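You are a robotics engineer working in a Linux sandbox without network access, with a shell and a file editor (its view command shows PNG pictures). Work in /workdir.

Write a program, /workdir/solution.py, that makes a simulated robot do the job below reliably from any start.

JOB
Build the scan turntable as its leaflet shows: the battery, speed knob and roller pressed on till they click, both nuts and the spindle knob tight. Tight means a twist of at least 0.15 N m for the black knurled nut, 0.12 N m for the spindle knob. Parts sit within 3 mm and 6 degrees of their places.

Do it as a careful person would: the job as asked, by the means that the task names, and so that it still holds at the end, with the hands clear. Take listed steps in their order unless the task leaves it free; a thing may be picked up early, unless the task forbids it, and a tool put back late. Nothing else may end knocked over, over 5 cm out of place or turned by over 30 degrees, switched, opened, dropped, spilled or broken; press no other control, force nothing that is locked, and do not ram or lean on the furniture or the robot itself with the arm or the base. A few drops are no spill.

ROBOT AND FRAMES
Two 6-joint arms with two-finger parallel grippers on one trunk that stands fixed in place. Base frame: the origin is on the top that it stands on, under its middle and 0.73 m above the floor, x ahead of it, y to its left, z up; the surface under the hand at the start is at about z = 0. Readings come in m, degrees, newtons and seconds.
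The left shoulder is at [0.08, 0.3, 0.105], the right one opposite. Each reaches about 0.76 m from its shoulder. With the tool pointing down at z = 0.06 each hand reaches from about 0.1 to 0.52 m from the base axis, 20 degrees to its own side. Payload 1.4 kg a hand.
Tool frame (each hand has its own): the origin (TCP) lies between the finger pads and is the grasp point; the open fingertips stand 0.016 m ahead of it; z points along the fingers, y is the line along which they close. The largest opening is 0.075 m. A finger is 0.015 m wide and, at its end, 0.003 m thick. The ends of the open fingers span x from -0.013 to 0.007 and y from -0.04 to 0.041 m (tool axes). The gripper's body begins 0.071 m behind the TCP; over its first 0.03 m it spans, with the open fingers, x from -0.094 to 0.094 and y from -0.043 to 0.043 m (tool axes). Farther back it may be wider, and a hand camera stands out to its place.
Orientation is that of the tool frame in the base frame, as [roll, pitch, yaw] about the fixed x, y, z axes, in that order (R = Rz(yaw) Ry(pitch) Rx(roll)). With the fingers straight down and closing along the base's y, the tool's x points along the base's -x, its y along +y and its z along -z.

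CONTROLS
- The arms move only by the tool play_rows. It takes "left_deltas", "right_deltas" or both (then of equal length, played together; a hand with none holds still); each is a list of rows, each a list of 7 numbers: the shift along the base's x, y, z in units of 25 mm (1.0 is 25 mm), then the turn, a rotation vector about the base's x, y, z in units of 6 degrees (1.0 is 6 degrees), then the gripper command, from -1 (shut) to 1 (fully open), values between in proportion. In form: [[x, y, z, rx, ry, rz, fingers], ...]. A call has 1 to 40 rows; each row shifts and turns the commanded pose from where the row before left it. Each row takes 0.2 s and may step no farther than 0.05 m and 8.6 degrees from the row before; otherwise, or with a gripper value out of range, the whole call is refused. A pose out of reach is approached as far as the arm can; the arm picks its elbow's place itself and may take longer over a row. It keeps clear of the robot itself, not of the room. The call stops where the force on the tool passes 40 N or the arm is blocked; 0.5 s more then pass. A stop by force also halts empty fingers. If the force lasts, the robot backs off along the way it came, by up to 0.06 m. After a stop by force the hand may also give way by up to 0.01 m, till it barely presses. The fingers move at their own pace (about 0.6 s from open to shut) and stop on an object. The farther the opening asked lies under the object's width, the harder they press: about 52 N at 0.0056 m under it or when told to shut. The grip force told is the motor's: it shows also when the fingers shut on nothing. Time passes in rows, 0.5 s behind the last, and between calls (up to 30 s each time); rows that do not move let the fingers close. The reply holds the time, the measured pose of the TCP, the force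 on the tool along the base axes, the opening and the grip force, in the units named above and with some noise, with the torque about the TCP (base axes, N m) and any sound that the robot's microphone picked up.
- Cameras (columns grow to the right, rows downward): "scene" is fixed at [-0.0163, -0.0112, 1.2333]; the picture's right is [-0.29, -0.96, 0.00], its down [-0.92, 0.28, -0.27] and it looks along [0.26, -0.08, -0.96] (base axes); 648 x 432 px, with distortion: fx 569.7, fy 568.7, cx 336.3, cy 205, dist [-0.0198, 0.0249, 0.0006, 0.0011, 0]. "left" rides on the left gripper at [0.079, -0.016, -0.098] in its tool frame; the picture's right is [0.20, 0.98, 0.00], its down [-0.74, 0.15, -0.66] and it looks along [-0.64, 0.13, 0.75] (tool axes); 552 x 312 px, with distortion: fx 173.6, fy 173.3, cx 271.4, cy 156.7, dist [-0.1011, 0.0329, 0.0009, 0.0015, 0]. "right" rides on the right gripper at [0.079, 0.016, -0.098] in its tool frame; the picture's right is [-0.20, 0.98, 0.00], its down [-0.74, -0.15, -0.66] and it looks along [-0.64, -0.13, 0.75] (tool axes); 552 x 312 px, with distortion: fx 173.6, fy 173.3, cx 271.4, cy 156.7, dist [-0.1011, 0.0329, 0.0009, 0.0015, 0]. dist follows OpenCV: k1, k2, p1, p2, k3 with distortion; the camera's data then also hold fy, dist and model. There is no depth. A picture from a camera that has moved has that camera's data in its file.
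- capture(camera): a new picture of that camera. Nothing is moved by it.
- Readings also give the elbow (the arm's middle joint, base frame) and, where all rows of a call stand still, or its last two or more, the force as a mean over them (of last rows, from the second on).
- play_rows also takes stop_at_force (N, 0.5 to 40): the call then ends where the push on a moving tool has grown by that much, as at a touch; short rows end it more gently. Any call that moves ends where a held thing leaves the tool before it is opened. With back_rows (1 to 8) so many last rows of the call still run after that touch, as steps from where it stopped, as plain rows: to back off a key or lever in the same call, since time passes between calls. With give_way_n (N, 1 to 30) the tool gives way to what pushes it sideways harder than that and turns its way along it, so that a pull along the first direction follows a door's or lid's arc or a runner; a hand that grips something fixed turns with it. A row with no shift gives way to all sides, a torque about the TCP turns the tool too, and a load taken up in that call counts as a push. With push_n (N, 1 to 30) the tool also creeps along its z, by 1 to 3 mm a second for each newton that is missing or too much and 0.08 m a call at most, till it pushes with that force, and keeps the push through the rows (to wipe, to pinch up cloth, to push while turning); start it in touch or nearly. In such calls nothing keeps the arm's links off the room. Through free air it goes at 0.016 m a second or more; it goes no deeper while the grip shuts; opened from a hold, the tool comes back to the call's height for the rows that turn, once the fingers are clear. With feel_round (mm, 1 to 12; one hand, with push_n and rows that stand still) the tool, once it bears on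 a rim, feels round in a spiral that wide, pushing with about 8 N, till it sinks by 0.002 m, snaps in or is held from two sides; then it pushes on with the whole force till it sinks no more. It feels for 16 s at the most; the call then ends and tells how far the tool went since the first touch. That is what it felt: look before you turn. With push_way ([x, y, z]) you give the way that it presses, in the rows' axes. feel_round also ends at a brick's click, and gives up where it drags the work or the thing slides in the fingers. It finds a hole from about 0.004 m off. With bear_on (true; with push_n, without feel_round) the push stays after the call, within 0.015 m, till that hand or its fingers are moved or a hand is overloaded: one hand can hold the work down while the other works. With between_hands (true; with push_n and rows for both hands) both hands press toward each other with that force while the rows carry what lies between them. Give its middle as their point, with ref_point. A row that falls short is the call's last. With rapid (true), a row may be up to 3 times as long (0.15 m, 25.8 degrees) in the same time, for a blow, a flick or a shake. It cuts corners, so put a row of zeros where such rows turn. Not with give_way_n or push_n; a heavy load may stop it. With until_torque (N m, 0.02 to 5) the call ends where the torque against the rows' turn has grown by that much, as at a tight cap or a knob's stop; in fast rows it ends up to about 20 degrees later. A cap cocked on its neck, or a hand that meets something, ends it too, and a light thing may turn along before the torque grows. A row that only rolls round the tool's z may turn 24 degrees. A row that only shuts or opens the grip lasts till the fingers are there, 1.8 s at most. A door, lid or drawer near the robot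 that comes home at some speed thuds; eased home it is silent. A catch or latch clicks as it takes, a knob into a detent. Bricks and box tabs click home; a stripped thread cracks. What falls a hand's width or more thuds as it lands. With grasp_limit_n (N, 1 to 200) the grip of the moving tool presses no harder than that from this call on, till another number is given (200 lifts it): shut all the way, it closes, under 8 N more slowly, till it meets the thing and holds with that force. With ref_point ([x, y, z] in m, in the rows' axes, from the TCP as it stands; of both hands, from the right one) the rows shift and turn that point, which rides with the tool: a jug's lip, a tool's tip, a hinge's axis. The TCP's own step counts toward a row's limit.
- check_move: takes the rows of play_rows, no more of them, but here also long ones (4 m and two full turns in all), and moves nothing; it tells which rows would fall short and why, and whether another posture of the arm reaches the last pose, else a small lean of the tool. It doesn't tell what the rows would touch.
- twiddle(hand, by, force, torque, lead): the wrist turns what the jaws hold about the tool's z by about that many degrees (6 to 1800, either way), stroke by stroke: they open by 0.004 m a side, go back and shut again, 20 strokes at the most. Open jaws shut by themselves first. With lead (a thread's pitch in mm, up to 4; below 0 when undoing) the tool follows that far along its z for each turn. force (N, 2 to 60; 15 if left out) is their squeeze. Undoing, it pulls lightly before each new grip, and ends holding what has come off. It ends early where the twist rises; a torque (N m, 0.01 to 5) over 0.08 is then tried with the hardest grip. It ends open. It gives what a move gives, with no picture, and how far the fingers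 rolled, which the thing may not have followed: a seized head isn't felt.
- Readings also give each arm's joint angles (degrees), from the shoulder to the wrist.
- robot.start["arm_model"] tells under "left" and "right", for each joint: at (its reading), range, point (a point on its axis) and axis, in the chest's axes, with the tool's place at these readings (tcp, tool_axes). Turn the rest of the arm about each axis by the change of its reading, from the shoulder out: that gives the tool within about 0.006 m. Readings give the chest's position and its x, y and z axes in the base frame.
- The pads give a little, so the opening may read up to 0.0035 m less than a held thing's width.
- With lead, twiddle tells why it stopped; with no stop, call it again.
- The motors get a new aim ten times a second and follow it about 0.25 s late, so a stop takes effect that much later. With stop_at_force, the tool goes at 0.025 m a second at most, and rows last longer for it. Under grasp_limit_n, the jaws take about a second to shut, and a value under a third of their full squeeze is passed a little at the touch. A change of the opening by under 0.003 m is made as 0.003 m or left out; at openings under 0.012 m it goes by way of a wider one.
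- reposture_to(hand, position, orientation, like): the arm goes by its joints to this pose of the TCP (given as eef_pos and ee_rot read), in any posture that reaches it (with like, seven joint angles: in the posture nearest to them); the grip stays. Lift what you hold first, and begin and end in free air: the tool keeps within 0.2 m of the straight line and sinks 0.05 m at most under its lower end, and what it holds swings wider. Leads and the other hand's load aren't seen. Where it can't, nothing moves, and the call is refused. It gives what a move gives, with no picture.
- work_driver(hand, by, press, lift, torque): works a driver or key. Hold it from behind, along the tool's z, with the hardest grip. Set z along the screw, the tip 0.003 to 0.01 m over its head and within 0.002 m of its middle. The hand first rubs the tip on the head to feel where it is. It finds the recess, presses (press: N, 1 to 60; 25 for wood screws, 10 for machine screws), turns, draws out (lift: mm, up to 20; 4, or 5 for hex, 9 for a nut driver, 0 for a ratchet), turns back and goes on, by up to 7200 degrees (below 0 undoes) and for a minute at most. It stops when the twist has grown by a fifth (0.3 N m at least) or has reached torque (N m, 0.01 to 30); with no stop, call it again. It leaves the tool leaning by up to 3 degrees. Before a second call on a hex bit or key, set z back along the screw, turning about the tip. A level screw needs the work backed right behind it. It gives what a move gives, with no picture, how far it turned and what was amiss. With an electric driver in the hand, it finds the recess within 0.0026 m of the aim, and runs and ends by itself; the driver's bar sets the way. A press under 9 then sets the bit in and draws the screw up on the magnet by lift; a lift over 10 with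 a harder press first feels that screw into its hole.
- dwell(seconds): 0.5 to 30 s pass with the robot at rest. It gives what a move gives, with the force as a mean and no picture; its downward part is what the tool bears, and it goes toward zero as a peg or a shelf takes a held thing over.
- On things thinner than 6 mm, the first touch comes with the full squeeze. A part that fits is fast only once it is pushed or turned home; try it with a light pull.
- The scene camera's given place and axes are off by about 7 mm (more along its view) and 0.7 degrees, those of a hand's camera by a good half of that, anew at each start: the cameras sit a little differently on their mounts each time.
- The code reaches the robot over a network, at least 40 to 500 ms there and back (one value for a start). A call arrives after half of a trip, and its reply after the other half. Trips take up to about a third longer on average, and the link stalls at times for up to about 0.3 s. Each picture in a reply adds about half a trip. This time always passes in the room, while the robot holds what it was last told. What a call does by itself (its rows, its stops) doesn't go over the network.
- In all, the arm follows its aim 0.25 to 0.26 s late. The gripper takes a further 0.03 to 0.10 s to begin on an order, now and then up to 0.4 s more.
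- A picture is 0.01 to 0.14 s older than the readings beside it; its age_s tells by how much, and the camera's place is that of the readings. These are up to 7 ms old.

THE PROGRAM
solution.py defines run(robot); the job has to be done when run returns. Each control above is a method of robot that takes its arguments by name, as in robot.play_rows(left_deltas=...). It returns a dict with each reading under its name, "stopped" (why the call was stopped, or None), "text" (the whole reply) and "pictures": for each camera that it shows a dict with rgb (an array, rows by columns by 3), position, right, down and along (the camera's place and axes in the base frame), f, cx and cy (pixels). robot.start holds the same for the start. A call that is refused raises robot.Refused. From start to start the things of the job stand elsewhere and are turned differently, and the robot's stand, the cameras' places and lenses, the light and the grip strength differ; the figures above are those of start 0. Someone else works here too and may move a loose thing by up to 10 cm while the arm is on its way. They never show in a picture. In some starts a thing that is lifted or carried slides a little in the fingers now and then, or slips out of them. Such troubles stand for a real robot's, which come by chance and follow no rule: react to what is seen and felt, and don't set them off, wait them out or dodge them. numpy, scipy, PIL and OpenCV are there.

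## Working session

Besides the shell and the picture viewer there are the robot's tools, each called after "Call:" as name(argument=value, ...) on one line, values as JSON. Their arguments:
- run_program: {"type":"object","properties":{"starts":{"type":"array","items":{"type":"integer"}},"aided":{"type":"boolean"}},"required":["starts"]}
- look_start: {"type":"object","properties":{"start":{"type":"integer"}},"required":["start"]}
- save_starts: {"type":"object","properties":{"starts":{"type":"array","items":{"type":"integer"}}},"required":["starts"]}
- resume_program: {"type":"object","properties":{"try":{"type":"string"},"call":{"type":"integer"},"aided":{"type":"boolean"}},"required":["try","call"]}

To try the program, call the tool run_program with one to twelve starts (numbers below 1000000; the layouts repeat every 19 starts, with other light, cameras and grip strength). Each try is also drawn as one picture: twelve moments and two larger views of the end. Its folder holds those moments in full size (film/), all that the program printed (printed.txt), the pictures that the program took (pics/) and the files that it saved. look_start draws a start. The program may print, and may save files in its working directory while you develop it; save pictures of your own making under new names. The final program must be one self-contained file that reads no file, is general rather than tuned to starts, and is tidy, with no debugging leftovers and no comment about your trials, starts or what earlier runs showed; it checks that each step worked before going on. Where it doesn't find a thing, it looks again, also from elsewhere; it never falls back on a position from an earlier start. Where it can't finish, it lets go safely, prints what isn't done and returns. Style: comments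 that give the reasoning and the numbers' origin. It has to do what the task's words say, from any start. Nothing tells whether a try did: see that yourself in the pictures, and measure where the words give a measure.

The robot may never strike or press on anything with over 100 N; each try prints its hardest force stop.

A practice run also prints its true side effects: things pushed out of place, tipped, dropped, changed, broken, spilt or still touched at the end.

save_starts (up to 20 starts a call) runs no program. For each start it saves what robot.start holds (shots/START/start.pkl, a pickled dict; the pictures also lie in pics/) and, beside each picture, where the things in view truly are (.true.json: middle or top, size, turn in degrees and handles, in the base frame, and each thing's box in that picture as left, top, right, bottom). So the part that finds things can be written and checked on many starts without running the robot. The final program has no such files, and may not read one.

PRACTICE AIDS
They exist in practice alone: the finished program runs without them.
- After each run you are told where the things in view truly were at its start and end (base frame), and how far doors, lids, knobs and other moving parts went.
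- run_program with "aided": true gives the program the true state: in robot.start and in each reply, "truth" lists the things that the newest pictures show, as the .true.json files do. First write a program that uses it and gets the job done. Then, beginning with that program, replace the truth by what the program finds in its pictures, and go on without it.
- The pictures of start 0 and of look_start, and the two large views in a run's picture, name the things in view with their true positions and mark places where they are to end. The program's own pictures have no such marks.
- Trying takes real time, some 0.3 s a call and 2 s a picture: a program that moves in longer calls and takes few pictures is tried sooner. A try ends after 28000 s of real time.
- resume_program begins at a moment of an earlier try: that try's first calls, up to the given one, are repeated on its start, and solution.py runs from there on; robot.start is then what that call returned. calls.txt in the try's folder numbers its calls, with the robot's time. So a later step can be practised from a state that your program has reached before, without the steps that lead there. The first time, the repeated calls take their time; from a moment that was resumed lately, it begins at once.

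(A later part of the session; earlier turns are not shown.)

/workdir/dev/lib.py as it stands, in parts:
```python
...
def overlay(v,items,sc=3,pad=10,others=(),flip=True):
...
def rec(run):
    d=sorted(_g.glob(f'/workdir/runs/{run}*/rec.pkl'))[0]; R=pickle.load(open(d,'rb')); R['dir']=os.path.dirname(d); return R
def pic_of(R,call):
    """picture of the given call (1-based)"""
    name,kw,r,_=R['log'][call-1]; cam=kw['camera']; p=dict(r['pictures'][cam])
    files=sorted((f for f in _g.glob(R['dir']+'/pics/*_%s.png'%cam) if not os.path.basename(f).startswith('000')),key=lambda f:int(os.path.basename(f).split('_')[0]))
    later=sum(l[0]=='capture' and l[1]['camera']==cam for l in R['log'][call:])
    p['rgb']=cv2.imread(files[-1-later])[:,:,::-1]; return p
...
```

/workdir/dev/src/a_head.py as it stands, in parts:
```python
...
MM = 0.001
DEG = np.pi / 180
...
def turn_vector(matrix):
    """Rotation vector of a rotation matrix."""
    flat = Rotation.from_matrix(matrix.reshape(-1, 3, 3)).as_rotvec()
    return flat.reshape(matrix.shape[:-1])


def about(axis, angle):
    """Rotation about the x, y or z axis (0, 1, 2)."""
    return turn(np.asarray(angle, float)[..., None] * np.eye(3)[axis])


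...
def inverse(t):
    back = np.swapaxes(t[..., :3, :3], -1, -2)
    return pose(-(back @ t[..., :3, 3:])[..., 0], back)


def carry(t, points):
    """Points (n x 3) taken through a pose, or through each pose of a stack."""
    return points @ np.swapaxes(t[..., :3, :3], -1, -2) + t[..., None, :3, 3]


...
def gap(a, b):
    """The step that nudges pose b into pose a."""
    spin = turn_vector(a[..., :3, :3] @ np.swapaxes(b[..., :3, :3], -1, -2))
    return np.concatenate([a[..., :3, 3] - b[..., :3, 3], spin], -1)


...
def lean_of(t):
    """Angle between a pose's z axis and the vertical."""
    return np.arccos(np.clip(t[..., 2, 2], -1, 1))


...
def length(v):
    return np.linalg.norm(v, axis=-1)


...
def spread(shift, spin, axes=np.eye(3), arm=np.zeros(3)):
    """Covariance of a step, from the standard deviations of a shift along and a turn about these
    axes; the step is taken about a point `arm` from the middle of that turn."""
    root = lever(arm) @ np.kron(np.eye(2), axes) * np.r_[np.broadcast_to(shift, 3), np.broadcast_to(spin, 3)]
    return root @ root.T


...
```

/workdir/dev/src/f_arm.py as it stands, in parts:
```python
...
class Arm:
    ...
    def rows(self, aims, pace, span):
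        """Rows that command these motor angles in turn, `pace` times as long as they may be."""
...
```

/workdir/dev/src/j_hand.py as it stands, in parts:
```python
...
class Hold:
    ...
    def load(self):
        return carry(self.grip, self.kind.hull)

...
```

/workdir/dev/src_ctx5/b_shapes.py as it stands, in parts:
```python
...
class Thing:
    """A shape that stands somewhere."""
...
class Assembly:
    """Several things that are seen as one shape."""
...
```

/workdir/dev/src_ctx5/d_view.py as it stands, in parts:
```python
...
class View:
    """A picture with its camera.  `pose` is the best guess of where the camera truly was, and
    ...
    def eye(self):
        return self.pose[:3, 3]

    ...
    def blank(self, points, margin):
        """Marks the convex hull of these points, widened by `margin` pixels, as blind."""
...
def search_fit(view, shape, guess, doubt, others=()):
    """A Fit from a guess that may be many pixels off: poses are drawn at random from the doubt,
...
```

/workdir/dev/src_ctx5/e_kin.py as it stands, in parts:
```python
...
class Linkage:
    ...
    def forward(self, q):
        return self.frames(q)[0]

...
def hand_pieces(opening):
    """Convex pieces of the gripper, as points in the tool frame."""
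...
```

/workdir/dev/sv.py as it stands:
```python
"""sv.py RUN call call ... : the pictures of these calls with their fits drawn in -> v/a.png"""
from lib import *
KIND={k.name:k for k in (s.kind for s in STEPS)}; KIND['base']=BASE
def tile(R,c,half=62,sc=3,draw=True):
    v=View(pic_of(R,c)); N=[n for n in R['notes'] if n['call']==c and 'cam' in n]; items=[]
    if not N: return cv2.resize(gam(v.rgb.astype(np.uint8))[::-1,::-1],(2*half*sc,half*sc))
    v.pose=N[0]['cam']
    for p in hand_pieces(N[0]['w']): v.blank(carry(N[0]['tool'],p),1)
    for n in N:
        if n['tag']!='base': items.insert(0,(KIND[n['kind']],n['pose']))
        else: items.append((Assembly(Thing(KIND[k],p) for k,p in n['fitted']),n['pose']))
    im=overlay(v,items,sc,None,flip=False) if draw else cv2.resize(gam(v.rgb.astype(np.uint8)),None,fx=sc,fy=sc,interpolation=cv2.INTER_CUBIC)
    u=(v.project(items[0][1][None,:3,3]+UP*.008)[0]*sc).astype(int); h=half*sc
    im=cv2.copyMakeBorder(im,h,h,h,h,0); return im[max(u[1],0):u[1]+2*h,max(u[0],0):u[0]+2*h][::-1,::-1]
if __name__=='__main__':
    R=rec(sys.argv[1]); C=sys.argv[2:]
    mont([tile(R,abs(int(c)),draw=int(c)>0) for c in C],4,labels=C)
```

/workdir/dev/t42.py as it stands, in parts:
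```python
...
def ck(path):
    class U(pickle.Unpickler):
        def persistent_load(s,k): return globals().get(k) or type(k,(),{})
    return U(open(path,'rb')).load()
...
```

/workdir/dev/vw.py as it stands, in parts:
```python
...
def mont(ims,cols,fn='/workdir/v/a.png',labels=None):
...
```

```bash
cd /workdir/dev; cat > t51.py <<'E'
from lib import *
D=pickle.load(open('slack.pkl','rb')); np.set_printoptions(precision=2)
keys=sorted({(d['run'],d['side']) for d in D})
for j in range(6):
    print('joint',j)
    for k in keys:
        S=[d for d in D if (d['run'],d['side'])==k and abs(d['run_'][j])>4*DEG and np.isfinite(d['e'][j])]
        if len(S)<15: continue
        e=np.degrees([d['e'][j] for d in S]); s=np.sign([d['run_'][j] for d in S])
        g=np.array([(d['rr'][5]-d['rr'][j] if j in(1,2,3) else 0) for d in S]); g=(g-{1:.33,2:.27,3:.05}.get(j,0))*10
        X=np.c_[np.ones(len(S)),s,g,g*s]; w=np.ones(len(S))
        for _ in range(5):
            b=np.linalg.solve(X.T@(X*w[:,None])+1e-3*np.eye(4),X.T@(w*e)); res=e-X@b; w=1/(1+(res/.4)**2)
        print('  ',k[0],k[1][0],len(S),'mean,slack,dmean,dslack',b,'mad %.2f'%(1.48*np.median(np.abs(res))))
E
python t51.py
```

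```text
joint 0
   019_start1 l 24 mean,slack,dmean,dslack [-0.13  0.27  0.    0.  ] mad 0.24
   019_start1 r 21 mean,slack,dmean,dslack [-0.11  0.24  0.    0.  ] mad 0.31
   019_start6 l 32 mean,slack,dmean,dslack [-0.19  0.39  0.    0.  ] mad 0.31
   019_start6 r 42 mean,slack,dmean,dslack [-0.07  0.18  0.    0.  ] mad 0.17
   019_start9 l 24 mean,slack,dmean,dslack [0.04 0.21 0.   0.  ] mad 0.22
   019_start9 r 24 mean,slack,dmean,dslack [-0.   0.3  0.   0. ] mad 0.27
   023_start12 l 38 mean,slack,dmean,dslack [-0.11  0.25  0.    0.  ] mad 0.28
   023_start12 r 19 mean,slack,dmean,dslack [-0.13  0.32  0.    0.  ] mad 0.29
   023_start2 l 27 mean,slack,dmean,dslack [-0.14  0.18  0.    0.  ] mad 0.12
   023_start2 r 53 mean,slack,dmean,dslack [-0.19 -0.01  0.    0.  ] mad 0.56
   023_start7 l 77 mean,slack,dmean,dslack [0.1  0.27 0.   0.  ] mad 0.30
   023_start7 r 92 mean,slack,dmean,dslack [-0.17  0.22  0.    0.  ] mad 0.22
joint 1
   019_start1 l 21 mean,slack,dmean,dslack [-0.12  0.38  0.28  0.24] mad 0.23
   019_start1 r 21 mean,slack,dmean,dslack [-0.13  0.83 -0.25  0.33] mad 0.27
   019_start6 l 29 mean,slack,dmean,dslack [0.01 0.53 0.07 0.23] mad 0.18
   019_start6 r 43 mean,slack,dmean,dslack [ 0.07  0.8  -0.2   0.05] mad 0.34
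   019_start9 l 22 mean,slack,dmean,dslack [ 0.13  0.6   0.04 -0.1 ] mad 0.28
   019_start9 r 19 mean,slack,dmean,dslack [-0.09  0.48  0.34  0.55] mad 0.43
   023_start12 l 44 mean,slack,dmean,dslack [ 0.03  0.63 -0.08  0.03] mad 0.43
   023_start12 r 17 mean,slack,dmean,dslack [-0.28  0.68 -0.05  0.37] mad 0.31
   023_start2 l 30 mean,slack,dmean,dslack [ 0.05  0.74 -0.01  0.17] mad 0.34
   023_start2 r 77 mean,slack,dmean,dslack [ 0.96  0.19  0.33 -0.51] mad 0.61
   023_start7 l 84 mean,slack,dmean,dslack [-0.02  0.74  0.12  0.23] mad 0.39
   023_start7 r 90 mean,slack,dmean,dslack [-0.15  0.59 -0.21 -0.06] mad 0.36
joint 2
   019_start1 l 35 mean,slack,dmean,dslack [-0.05  0.44  0.51 -1.61] mad 0.38
   019_start1 r 35 mean,slack,dmean,dslack [-0.15  0.65 -0.89  1.12] mad 0.40
   019_start6 l 57 mean,slack,dmean,dslack [0.35 0.75 1.4  0.76] mad 0.64
   019_start6 r 59 mean,slack,dmean,dslack [-0.31  0.49 -1.44  0.78] mad 0.60
   019_start9 l 34 mean,slack,dmean,dslack [-0.22  0.53 -0.36  1.01] mad 0.33
   019_start9 r 32 mean,slack,dmean,dslack [-0.3   0.82 -0.39  1.5 ] mad 0.41
   023_start12 l 64 mean,slack,dmean,dslack [0.03 0.53 0.13 1.19] mad 0.71
   023_start12 r 32 mean,slack,dmean,dslack [ 0.28  0.53  0.86 -0.1 ] mad 0.57
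   023_start2 l 44 mean,slack,dmean,dslack [-0.36  0.6  -0.18 -0.05] mad 0.56
   023_start2 r 128 mean,slack,dmean,dslack [-0.2   0.51 -0.58  0.69] mad 0.88
   023_start7 l 117 mean,slack,dmean,dslack [-0.4   0.68  0.08  0.27] mad 0.58
   023_start7 r 119 mean,slack,dmean,dslack [ 0.21  0.44 -0.81  0.93] mad 0.59
joint 3
   019_start1 l 41 mean,slack,dmean,dslack [-0.05  0.49 -0.23 -0.05] mad 0.30
   019_start1 r 40 mean,slack,dmean,dslack [0.06 0.76 0.3  0.27] mad 0.29
   019_start6 l 72 mean,slack,dmean,dslack [-0.07  0.98  0.06  0.87] mad 0.40
   019_start6 r 70 mean,slack,dmean,dslack [-0.07  0.59  0.12  0.07] mad 0.38
   019_start9 l 44 mean,slack,dmean,dslack [0.15 0.58 0.36 0.2 ] mad 0.31
   019_start9 r 33 mean,slack,dmean,dslack [0.39 0.98 0.6  1.26] mad 0.38
   023_start12 l 68 mean,slack,dmean,dslack [ 0.3   0.42  0.56 -0.11] mad 0.38
   023_start12 r 30 mean,slack,dmean,dslack [-0.02  0.44  0.1  -0.51] mad 0.30
   023_start2 l 45 mean,slack,dmean,dslack [0.28 0.72 0.16 0.51] mad 0.41
   023_start2 r 135 mean,slack,dmean,dslack [ 0.47 -0.19  1.55 -1.51] mad 0.71
   023_start7 l 116 mean,slack,dmean,dslack [ 0.37  0.76 -0.14  0.31] mad 0.57
   023_start7 r 117 mean,slack,dmean,dslack [-0.41  0.34 -0.53 -0.25] mad 0.34
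joint 4
   019_start1 l 20 mean,slack,dmean,dslack [-0.1   0.48  0.    0.  ] mad 0.16
   019_start1 r 24 mean,slack,dmean,dslack [-0.1   0.46  0.    0.  ] mad 0.16
   019_start6 l 26 mean,slack,dmean,dslack [-0.05  0.43  0.    0.  ] mad 0.26
   019_start6 r 46 mean,slack,dmean,dslack [0.05 0.5  0.   0.  ] mad 0.16
   019_start9 l 18 mean,slack,dmean,dslack [-0.02  0.61  0.    0.  ] mad 0.20
   019_start9 r 21 mean,slack,dmean,dslack [-0.04  0.61  0.    0.  ] mad 0.20
   023_start12 l 35 mean,slack,dmean,dslack [-0.13  0.53  0.    0.  ] mad 0.26
   023_start12 r 17 mean,slack,dmean,dslack [-0.01  0.47  0.    0.  ] mad 0.23
   023_start2 l 25 mean,slack,dmean,dslack [-0.07  0.41  0.    0.  ] mad 0.19
   023_start2 r 40 mean,slack,dmean,dslack [0.05 0.47 0.   0.  ] mad 0.20
   023_start7 l 67 mean,slack,dmean,dslack [0.13 0.5  0.   0.  ] mad 0.25
   023_start7 r 89 mean,slack,dmean,dslack [0.05 0.58 0.   0.  ] mad 0.20
joint 5
   019_start1 l 20 mean,slack,dmean,dslack [-0.19  0.37  0.    0.  ] mad 0.21
   019_start1 r 23 mean,slack,dmean,dslack [-0.11  0.53  0.    0.  ] mad 0.32
   019_start6 l 26 mean,slack,dmean,dslack [-0.13  0.42  0.    0.  ] mad 0.42
   019_start6 r 96 mean,slack,dmean,dslack [0.31 0.64 0.   0.  ] mad 0.38
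   019_start9 l 19 mean,slack,dmean,dslack [0.1  0.44 0.   0.  ] mad 0.22
   019_start9 r 20 mean,slack,dmean,dslack [0.07 0.33 0.   0.  ] mad 0.34
   023_start12 l 38 mean,slack,dmean,dslack [-0.04  0.31  0.    0.  ] mad 0.28
   023_start12 r 19 mean,slack,dmean,dslack [-0.19  0.49  0.    0.  ] mad 0.28
   023_start2 l 26 mean,slack,dmean,dslack [-0.17  0.4   0.    0.  ] mad 0.19
   023_start2 r 48 mean,slack,dmean,dslack [-0.15  0.56  0.    0.  ] mad 0.58
   023_start7 l 74 mean,slack,dmean,dslack [0.12 0.46 0.   0.  ] mad 0.25
   023_start7 r 92 mean,slack,dmean,dslack [-0.33  0.38  0.    0.  ] mad 0.49
```

```bash
cd /workdir/dev; cat > t52.py <<'E'
from sv import *
R=rec('023_start12'); ims=[]
n0=[n for n in R['notes'] if n['call']==263 and n['tag']=='base'][0]
for c in 263,279:
    n=[n for n in R['notes'] if n['call']==c and n['tag']=='base'][0]; v=View(pic_of(R,c)); v.pose=n['cam']
    A=Assembly(Thing(KIND[k],p) for k,p in n['fitted']); ims.append(overlay(v,[(A,n['pose']),(A,n0['pose'])][:1+(c>270)],2,None))
    print([t for t in R['log'][c-1][2]['truth'] if 'base' in t['name']], n['cam'][:3,3], v.told[:3,3])
mont(ims,2)
E
python t52.py
```

```text
[{'name': 'turntable base', 'centre': [0.396, -0.008, 0.048], 'size': [0.25, 0.14, 0.097], 'yaw': -88.0, 'tilt': 0, 'foot_top_z': [0.0, 0.097]}] [0.38 0.08 0.2 ] [0.4  0.08 0.19]
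[{'name': 'turntable base', 'centre': [0.396, -0.008, 0.048], 'size': [0.25, 0.14, 0.097], 'yaw': -88.0, 'tilt': 0, 'foot_top_z': [0.0, 0.097]}] [0.38 0.08 0.21] [0.4  0.08 0.2 ]
```

View /workdir/v/a.png

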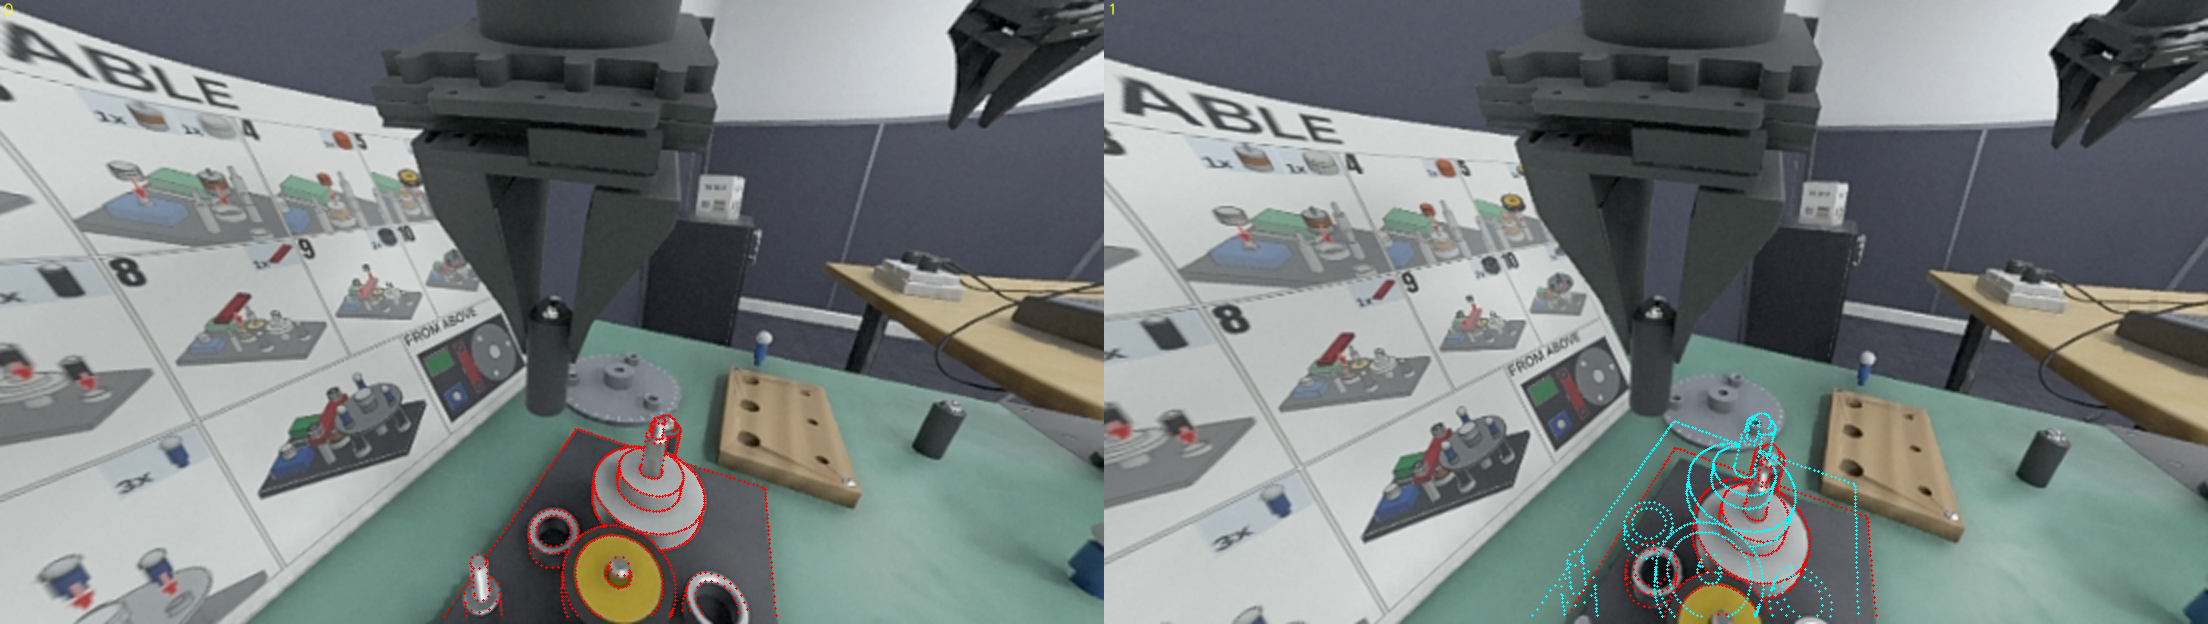

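```bash
cd /workdir/dev; cat > t53.py <<'E'
from sv import *
from t42 import ck
R=rec('023_start12'); J=ck(R['dir']+'/ck_248.pkl'); arm=J.arms[0]; np.set_printoptions(precision=1)
n0=[n for n in R['notes'] if n['call']==263 and n['tag']=='base'][0]
for c in 263,279,281:
    n=[n for n in R['notes'] if n['call']==c and n['tag']=='base'][0]; v=View(pic_of(R,c)); v.pose=n['cam']
    for p in hand_pieces(n['w']): v.blank(carry(n['tool'],p),3)
    A=Assembly(Thing(KIND[k],p) for k,p in n['fitted']); B=n0['pose']
    f=max((search_fit(v,A,B,spread(8*MM,3*DEG,arm=B[:3,3]-v.eye)) for _ in range(5)),key=lambda f:f.match)
    cam=B@inverse(f.pose)@v.pose; g=gap(cam,v.pose)
    q=arm.link.inverse(cam@inverse(arm.mount)); q0=arm.link.inverse(n['tool'])
    print(c,'%.2f'%f.match,g[:3]*1e3,np.degrees(g[3:]),'q true',np.degrees(q),'q used',np.degrees(q0),'told',np.degrees(arm.motors.inverse(v.told@inverse(arm.told_mount))))
print(R['log'][277][2]['text'])
print(np.degrees(arm.link.low),np.degrees(arm.link.high),np.degrees(arm.link.zero-arm.motors.zero))
E
python t53.py
```

```text
263 0.84 [ 0.  -0.3  0.2] [0.1 0.  0. ] q true [ 37.5  43.8  40.7  72.2  75.1 -33.6] q used [ 37.5  43.6  41.1  71.9  75.  -33.6] told [ 37.5  43.6  41.1  71.9  75.  -33.6]
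279 0.89 [ 4.2 -3.5 11.6] [-2.3 -2.5 -0.1] q true [ 37.7   nan   nan   nan  74.8 -33.4] q used [ 37.7  54.8  18.6  86.5  75.1 -33.3] told [ 37.7  54.8  18.6  86.5  75.1 -33.3]
281 0.71 [-12.8   9.8 -16.7] [ 2.4  2.9 -0.3] q true [ 37.4  35.3  66.3  58.   74.7 -34. ] q used [ 37.3  37.1  58.9  59.7  74.7 -33.7] told [ 37.3  37.1  58.9  59.7  74.7 -33.7]
time_s: 543.0
left_eef_pos: [0.4445, -0.0229, 0.1483]
left_ee_rot: [-179.4, 25.2, 106.3]
left_wrist_force: [-1.3, 1.2, -1.3]
left_ft_torque: [0.03, 0.0, 0.04]
left_opening: 0.0164
left_grip_force: 51.9
left_joint angles: [37.8, 53.9, 0.0, 19.8, 85.8, 75.0, -33.3]
left_elbow: [0.2441, 0.157, 0.2609]
right_eef_pos: [0.1511, -0.5539, 0.3015]
right_ee_rot: [-179.5, 35.3, 109.8]
right_wrist_force: [1.6, 0.0, -0.2]
right_ft_torque: [-0.03, -0.01, -0.03]
right_opening: 0.0286
right_grip_force: 0.0
right_joint angles: [-69.9, -10.8, 0.0, 75.6, 79.9, 90.6, 0.2]
right_elbow: [0.0501, -0.2721, 0.364]
left joints allow a turn about the tool's z of: [80.0, 0.0]
chest position: [0.0001, -0.0001, 0.1051]
chest axes: [[1.0, 0.0, 0.0], [0.0, 1.0, 0.0], [0.0, 0.0, 1.0]]
[-148.  -88.    2.  -88.    2. -118.] [173. 118. 175.  88. 178. 118.] [-0.6  0.   0.3  3.1 -1.8 -1.3]
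```

```bash
cd /workdir/dev; cat > t54.py <<'E'
from sv import *
from t42 import ck,glob
np.set_printoptions(precision=1); rows=[]
for run in ['023_start2','023_start7','023_start12']:
    R=rec(run); J=ck(sorted(glob.glob(R['dir']+'/ck_*.pkl'))[0]); A={x.side:x for x in J.arms}
    for n in R['notes']:
        if n['tag']=='base':
            name,kw,r,*_=R['log'][n['call']-1]; arm=A[kw['camera']]; t=[t for t in r['truth'] if 'base' in t['name']]
            if not t: continue
            t=min(t,key=lambda t:length(np.array(t['centre'][:2])-n['pose'][:2,3])); q=np.degrees(arm.link.inverse(n['tool']))
            rows.append((q[2],run[-2:],n['call'],kw['camera'][0],q,n['match'],(n['pose'][:3,3]-[*t['centre'][:2],0])*1e3,np.degrees(turn_vector(n['pose'][:3,:3]@about(2,-t['yaw']*DEG)))))
rows.sort(key=lambda r:r[0])
for r in rows[:22]+rows[22::12]: print(r[1],r[2],r[3],r[4].round(),'%.2f'%r[5],r[6],r[7])
E
python t54.py
```

```text
12 279 l [ 38.  55.  19.  87.  75. -33.] 0.56 [-11.4  16.7  -6.2] [1.1 0.3 0.6]
t7 247 l [ 48.  54.  24.  72.  85. -11.] 0.82 [-1.1  1.6 -0.6] [ 0.   0.3 -0.1]
t7 263 l [ 48.  53.  25.  71.  85. -11.] 0.82 [-1.2 -0.9  0.2] [-0.   0.  -0.3]
t7 261 l [ 48.  49.  29.  67.  85. -11.] 0.88 [-1.3 -0.6 -0.2] [-0.   0.1 -0.2]
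t7 245 l [ 48.  49.  30.  67.  85. -11.] 0.83 [-0.8 -0.2 -0.6] [ 0.   0.1 -0.2]
t2 459 l [ 49.  49.  32.  73.  85. -10.] 0.79 [ 0.4 -0.5  2.3] [-0.   0.   0.1]
t7 199 l [ 46.  47.  33.  75.  86. -14.] 0.79 [-1.  -0.2  0.5] [ 0.1  0.1 -0.2]
t7 313 r [30. 46. 34. 86. 92. -2.] 0.85 [-1.1  1.  -0.5] [ 0.1 -0.1  0.1]
t7 280 l [ 48.  52.  34.  62.  85. -11.] 0.86 [ 0.1  1.3 -0.3] [-0.   0.1 -0. ]
12 188 l [ 41.  45.  36.  86.  83. -17.] 0.80 [0.  0.6 0.3] [0.1 0.  0.1]
12 316 r [34. 44. 37. 82. 93. 17.] 0.83 [ 0.1  1.5 -0.2] [ 0.1  0.  -0.1]
12 332 r [35. 42. 40. 80. 94. 17.] 0.82 [-0.1  1.4 -0.1] [ 0.1  0.  -0.1]
t2 127 l [ 45.  41.  41.  86.  86. -14.] 0.85 [ 1.1  0.9 -0.2] [0.2 0.  0.4]
12 263 l [ 37.  44.  41.  72.  75. -34.] 0.83 [0.7 0.4 0.6] [-0.1 -0.1 -0.1]
t7 74 l [ 38.  41.  41.  85.  84. -38.] 0.88 [-1.8 -1.1 -0.4] [-0.1  0.1 -0.5]
t7 201 l [ 47.  48.  43.  69.  87. -14.] 0.76 [-1.5 -0.7  0. ] [ 0.1  0.2 -0.3]
t2 133 l [ 45.  39.  44.  84.  86. -14.] 0.84 [0.9 1.4 0.1] [ 0.1 -0.   0.3]
t7 208 l [ 46.  48.  46.  67.  87. -14.] 0.81 [-1.4 -0.3  0.4] [ 0.2  0.2 -0.3]
t2 461 l [ 49.  48.  46.  62.  85. -10.] 0.76 [ 0.5 -0.3  2.1] [-0.1  0.2  0.1]
t7 175 r [ 38.  38.  47.  85.  78. -53.] 0.81 [-0.3 -0.7 -0.1] [ 0.1  0.1 -0.1]
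12 164 l [ 36.  39.  47.  83.  78. -35.] 0.81 [0.5 1.2 0.3] [0.  0.1 0.2]
t7 418 l [ 49.  37.  48.  77.  87. -11.] 0.81 [-0.3  0.3 -0.5] [0.3 0.2 0. ]
t2 468 l [48. 47. 48. 60. 85. -9.] 0.77 [1.4 1.1 0.7] [-0.   0.4  0.3]
t7 49 l [ 47.  33.  54.  83.  87. -30.] 0.89 [ 0.6  1.7 -1. ] [ 0.3  0.2 -0.1]
t2 101 r [ 33.  31.  60.  79.  77. -59.] 0.82 [-0.1  0.9  0.2] [-0.   0.2  0.5]
t2 373 r [ 34.  26.  65.  71.  84. -28.] 0.76 [ 1.5 -1.6 -0.3] [-0.  0.  0.]
12 214 r [ 34.  28.  68.  70.  84. -11.] 0.78 [ 1.  -0.1 -0.1] [0.1 0.  0.1]
12 238 r [17. 24. 72. 83. 79. 92.] 0.83 [ 1.7 -0.7 -0.1] [-0.1 -0.2 -0.2]
t7 130 l [45. 30. 79. 60. 91. -1.] 0.81 [-0.5  0.9  0.5] [-0.   0.1 -0.2]
t7 508 r [ 35.  25.  82.  68.  63. -81.] 0.81 [ 0.2 -0.3 -0.7] [-0.1  0.3 -0.1]
t2 616 r [ 38.  16.  90.  57.  86. -24.] 0.78 [ 2.  -0.9 -0.1] [0.2 0.2 0.3]
t2 565 r [ 43.  18.  97.  64. 102. -95.] 0.78 [ 1.4 -0.8  0.2] [-0.4  0.2  0.3]
```

```bash
cd /workdir/dev; cat > t55.py <<'E'
from sv import *
from t42 import ck,glob
np.set_printoptions(precision=1)
R=rec('023_start12'); J=ck(R['dir']+'/ck_248.pkl'); arm=J.arms[0]
h=[n for n in R['notes'] if n['call']==261 and n['tag']=='held'][0]; grip=inverse(h['tool'])@h['pose']
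for c in range(261,297):
    name,kw,r,*_=R['log'][c-1]
    if name=='capture' and kw['camera']=='left':
        T=View(pic_of(R,c)).told@inverse(arm.told_mount); P=arm.link.forward(arm.motors.inverse(T))@grip; cen=carry(P,np.array([[0,0,.026]]))[0]
        print(c,r['taken'] if 'taken' in r else '',cen*1e3,'%.1f'%np.degrees(lean_of(P)),[(np.array(t['centre'])*1e3,t['tilt']) for t in r['truth'] if 'post' in t['name'] and length(np.array(t['centre'])-cen)<.06])
    elif name=='play_rows': print(c,'t',r['time_s'],len(list(kw.values())[0]),r.get('heard') or '')
E
python t55.py; cat /workdir/runs/023_start12/calls.txt | sed -n 276,284p | cut -c1-250
```

```text
261  [ 158.  -204.6   40.5] 0.6 [(array([ 157., -203.,   38.]), 0)]
262 t 510.0 15 
263  [443.1 -32.2 132.8] 6.2 [(array([441., -31., 132.]), 6)]
264 t 511.5 3 
265  [438.7 -30.6  62.1] 0.2 [(array([436., -30.,  62.]), 0)]
266 t 513.4 5 
267 t 515.7 8 
268 t 518.3 10 
269 t 520.9 10 
270 t 523.5 10 
271 t 526.2 10 
272 t 528.8 10 
273 t 531.6 10 
274 t 534.3 10 
275 t 535.5 3 
276 t 539.4 16 
277  [ 157.6 -210.5   47.7] 0.7 [(array([ 156., -209.,   44.]), 0)]
278 t 543.0 14 
279  [440.7 -32.7 135.1] 2.9 [(array([446., -38., 154.]), 6)]
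280 t 544.8 3 
281  [438.3 -27.2 105.2] 7.1 [(array([420., -13.,  81.]), 4)]
282 t 548.0 10 
283 t 551.1 12 
284  [ 155.9 -188.6   37.4] 4.5 [(array([ 154., -177.,   27.]), 6)]
285 t 552.7 4 
286 t 553.5 1 
287 t 554.5 2 
288 t 555.5 2 
289 t 556.5 1 
290 t 557.5 8 
291 t 558.7 3 
292 t 559.7 1 
293 t 561.3 5 
294 t 568.4 32 
276 539.4 s play_rows
277 539.5 s capture
278 543.0 s play_rows
279 543.1 s capture
280 544.8 s play_rows
281 544.9 s capture
282 548.0 s play_rows
283 551.1 s play_rows
284 551.2 s capture
```

```bash
cd /workdir/dev; cat > t56.py <<'E'
from sv import *
ims=[]
for run,cs in ('023_start2',(609,612,639)),('023_start7',(380,383,416)):
    R=rec(run); print([(n['call'],n['tag']) for n in R['notes'] if n['tag'] in('low','held') and n['kind']=='nut'][:8])
    for c in cs:
        ims+= [tile(R,c,26,7),tile(R,c,26,7,False)]
mont(ims,6)
E
python t56.py
```

```text
[(609, 'low'), (612, 'held'), (616, 'held'), (636, 'low'), (639, 'held'), (643, 'held')]
[(380, 'low'), (383, 'held'), (387, 'held'), (409, 'low'), (413, 'low'), (416, 'held'), (420, 'held'), (438, 'low')]
```

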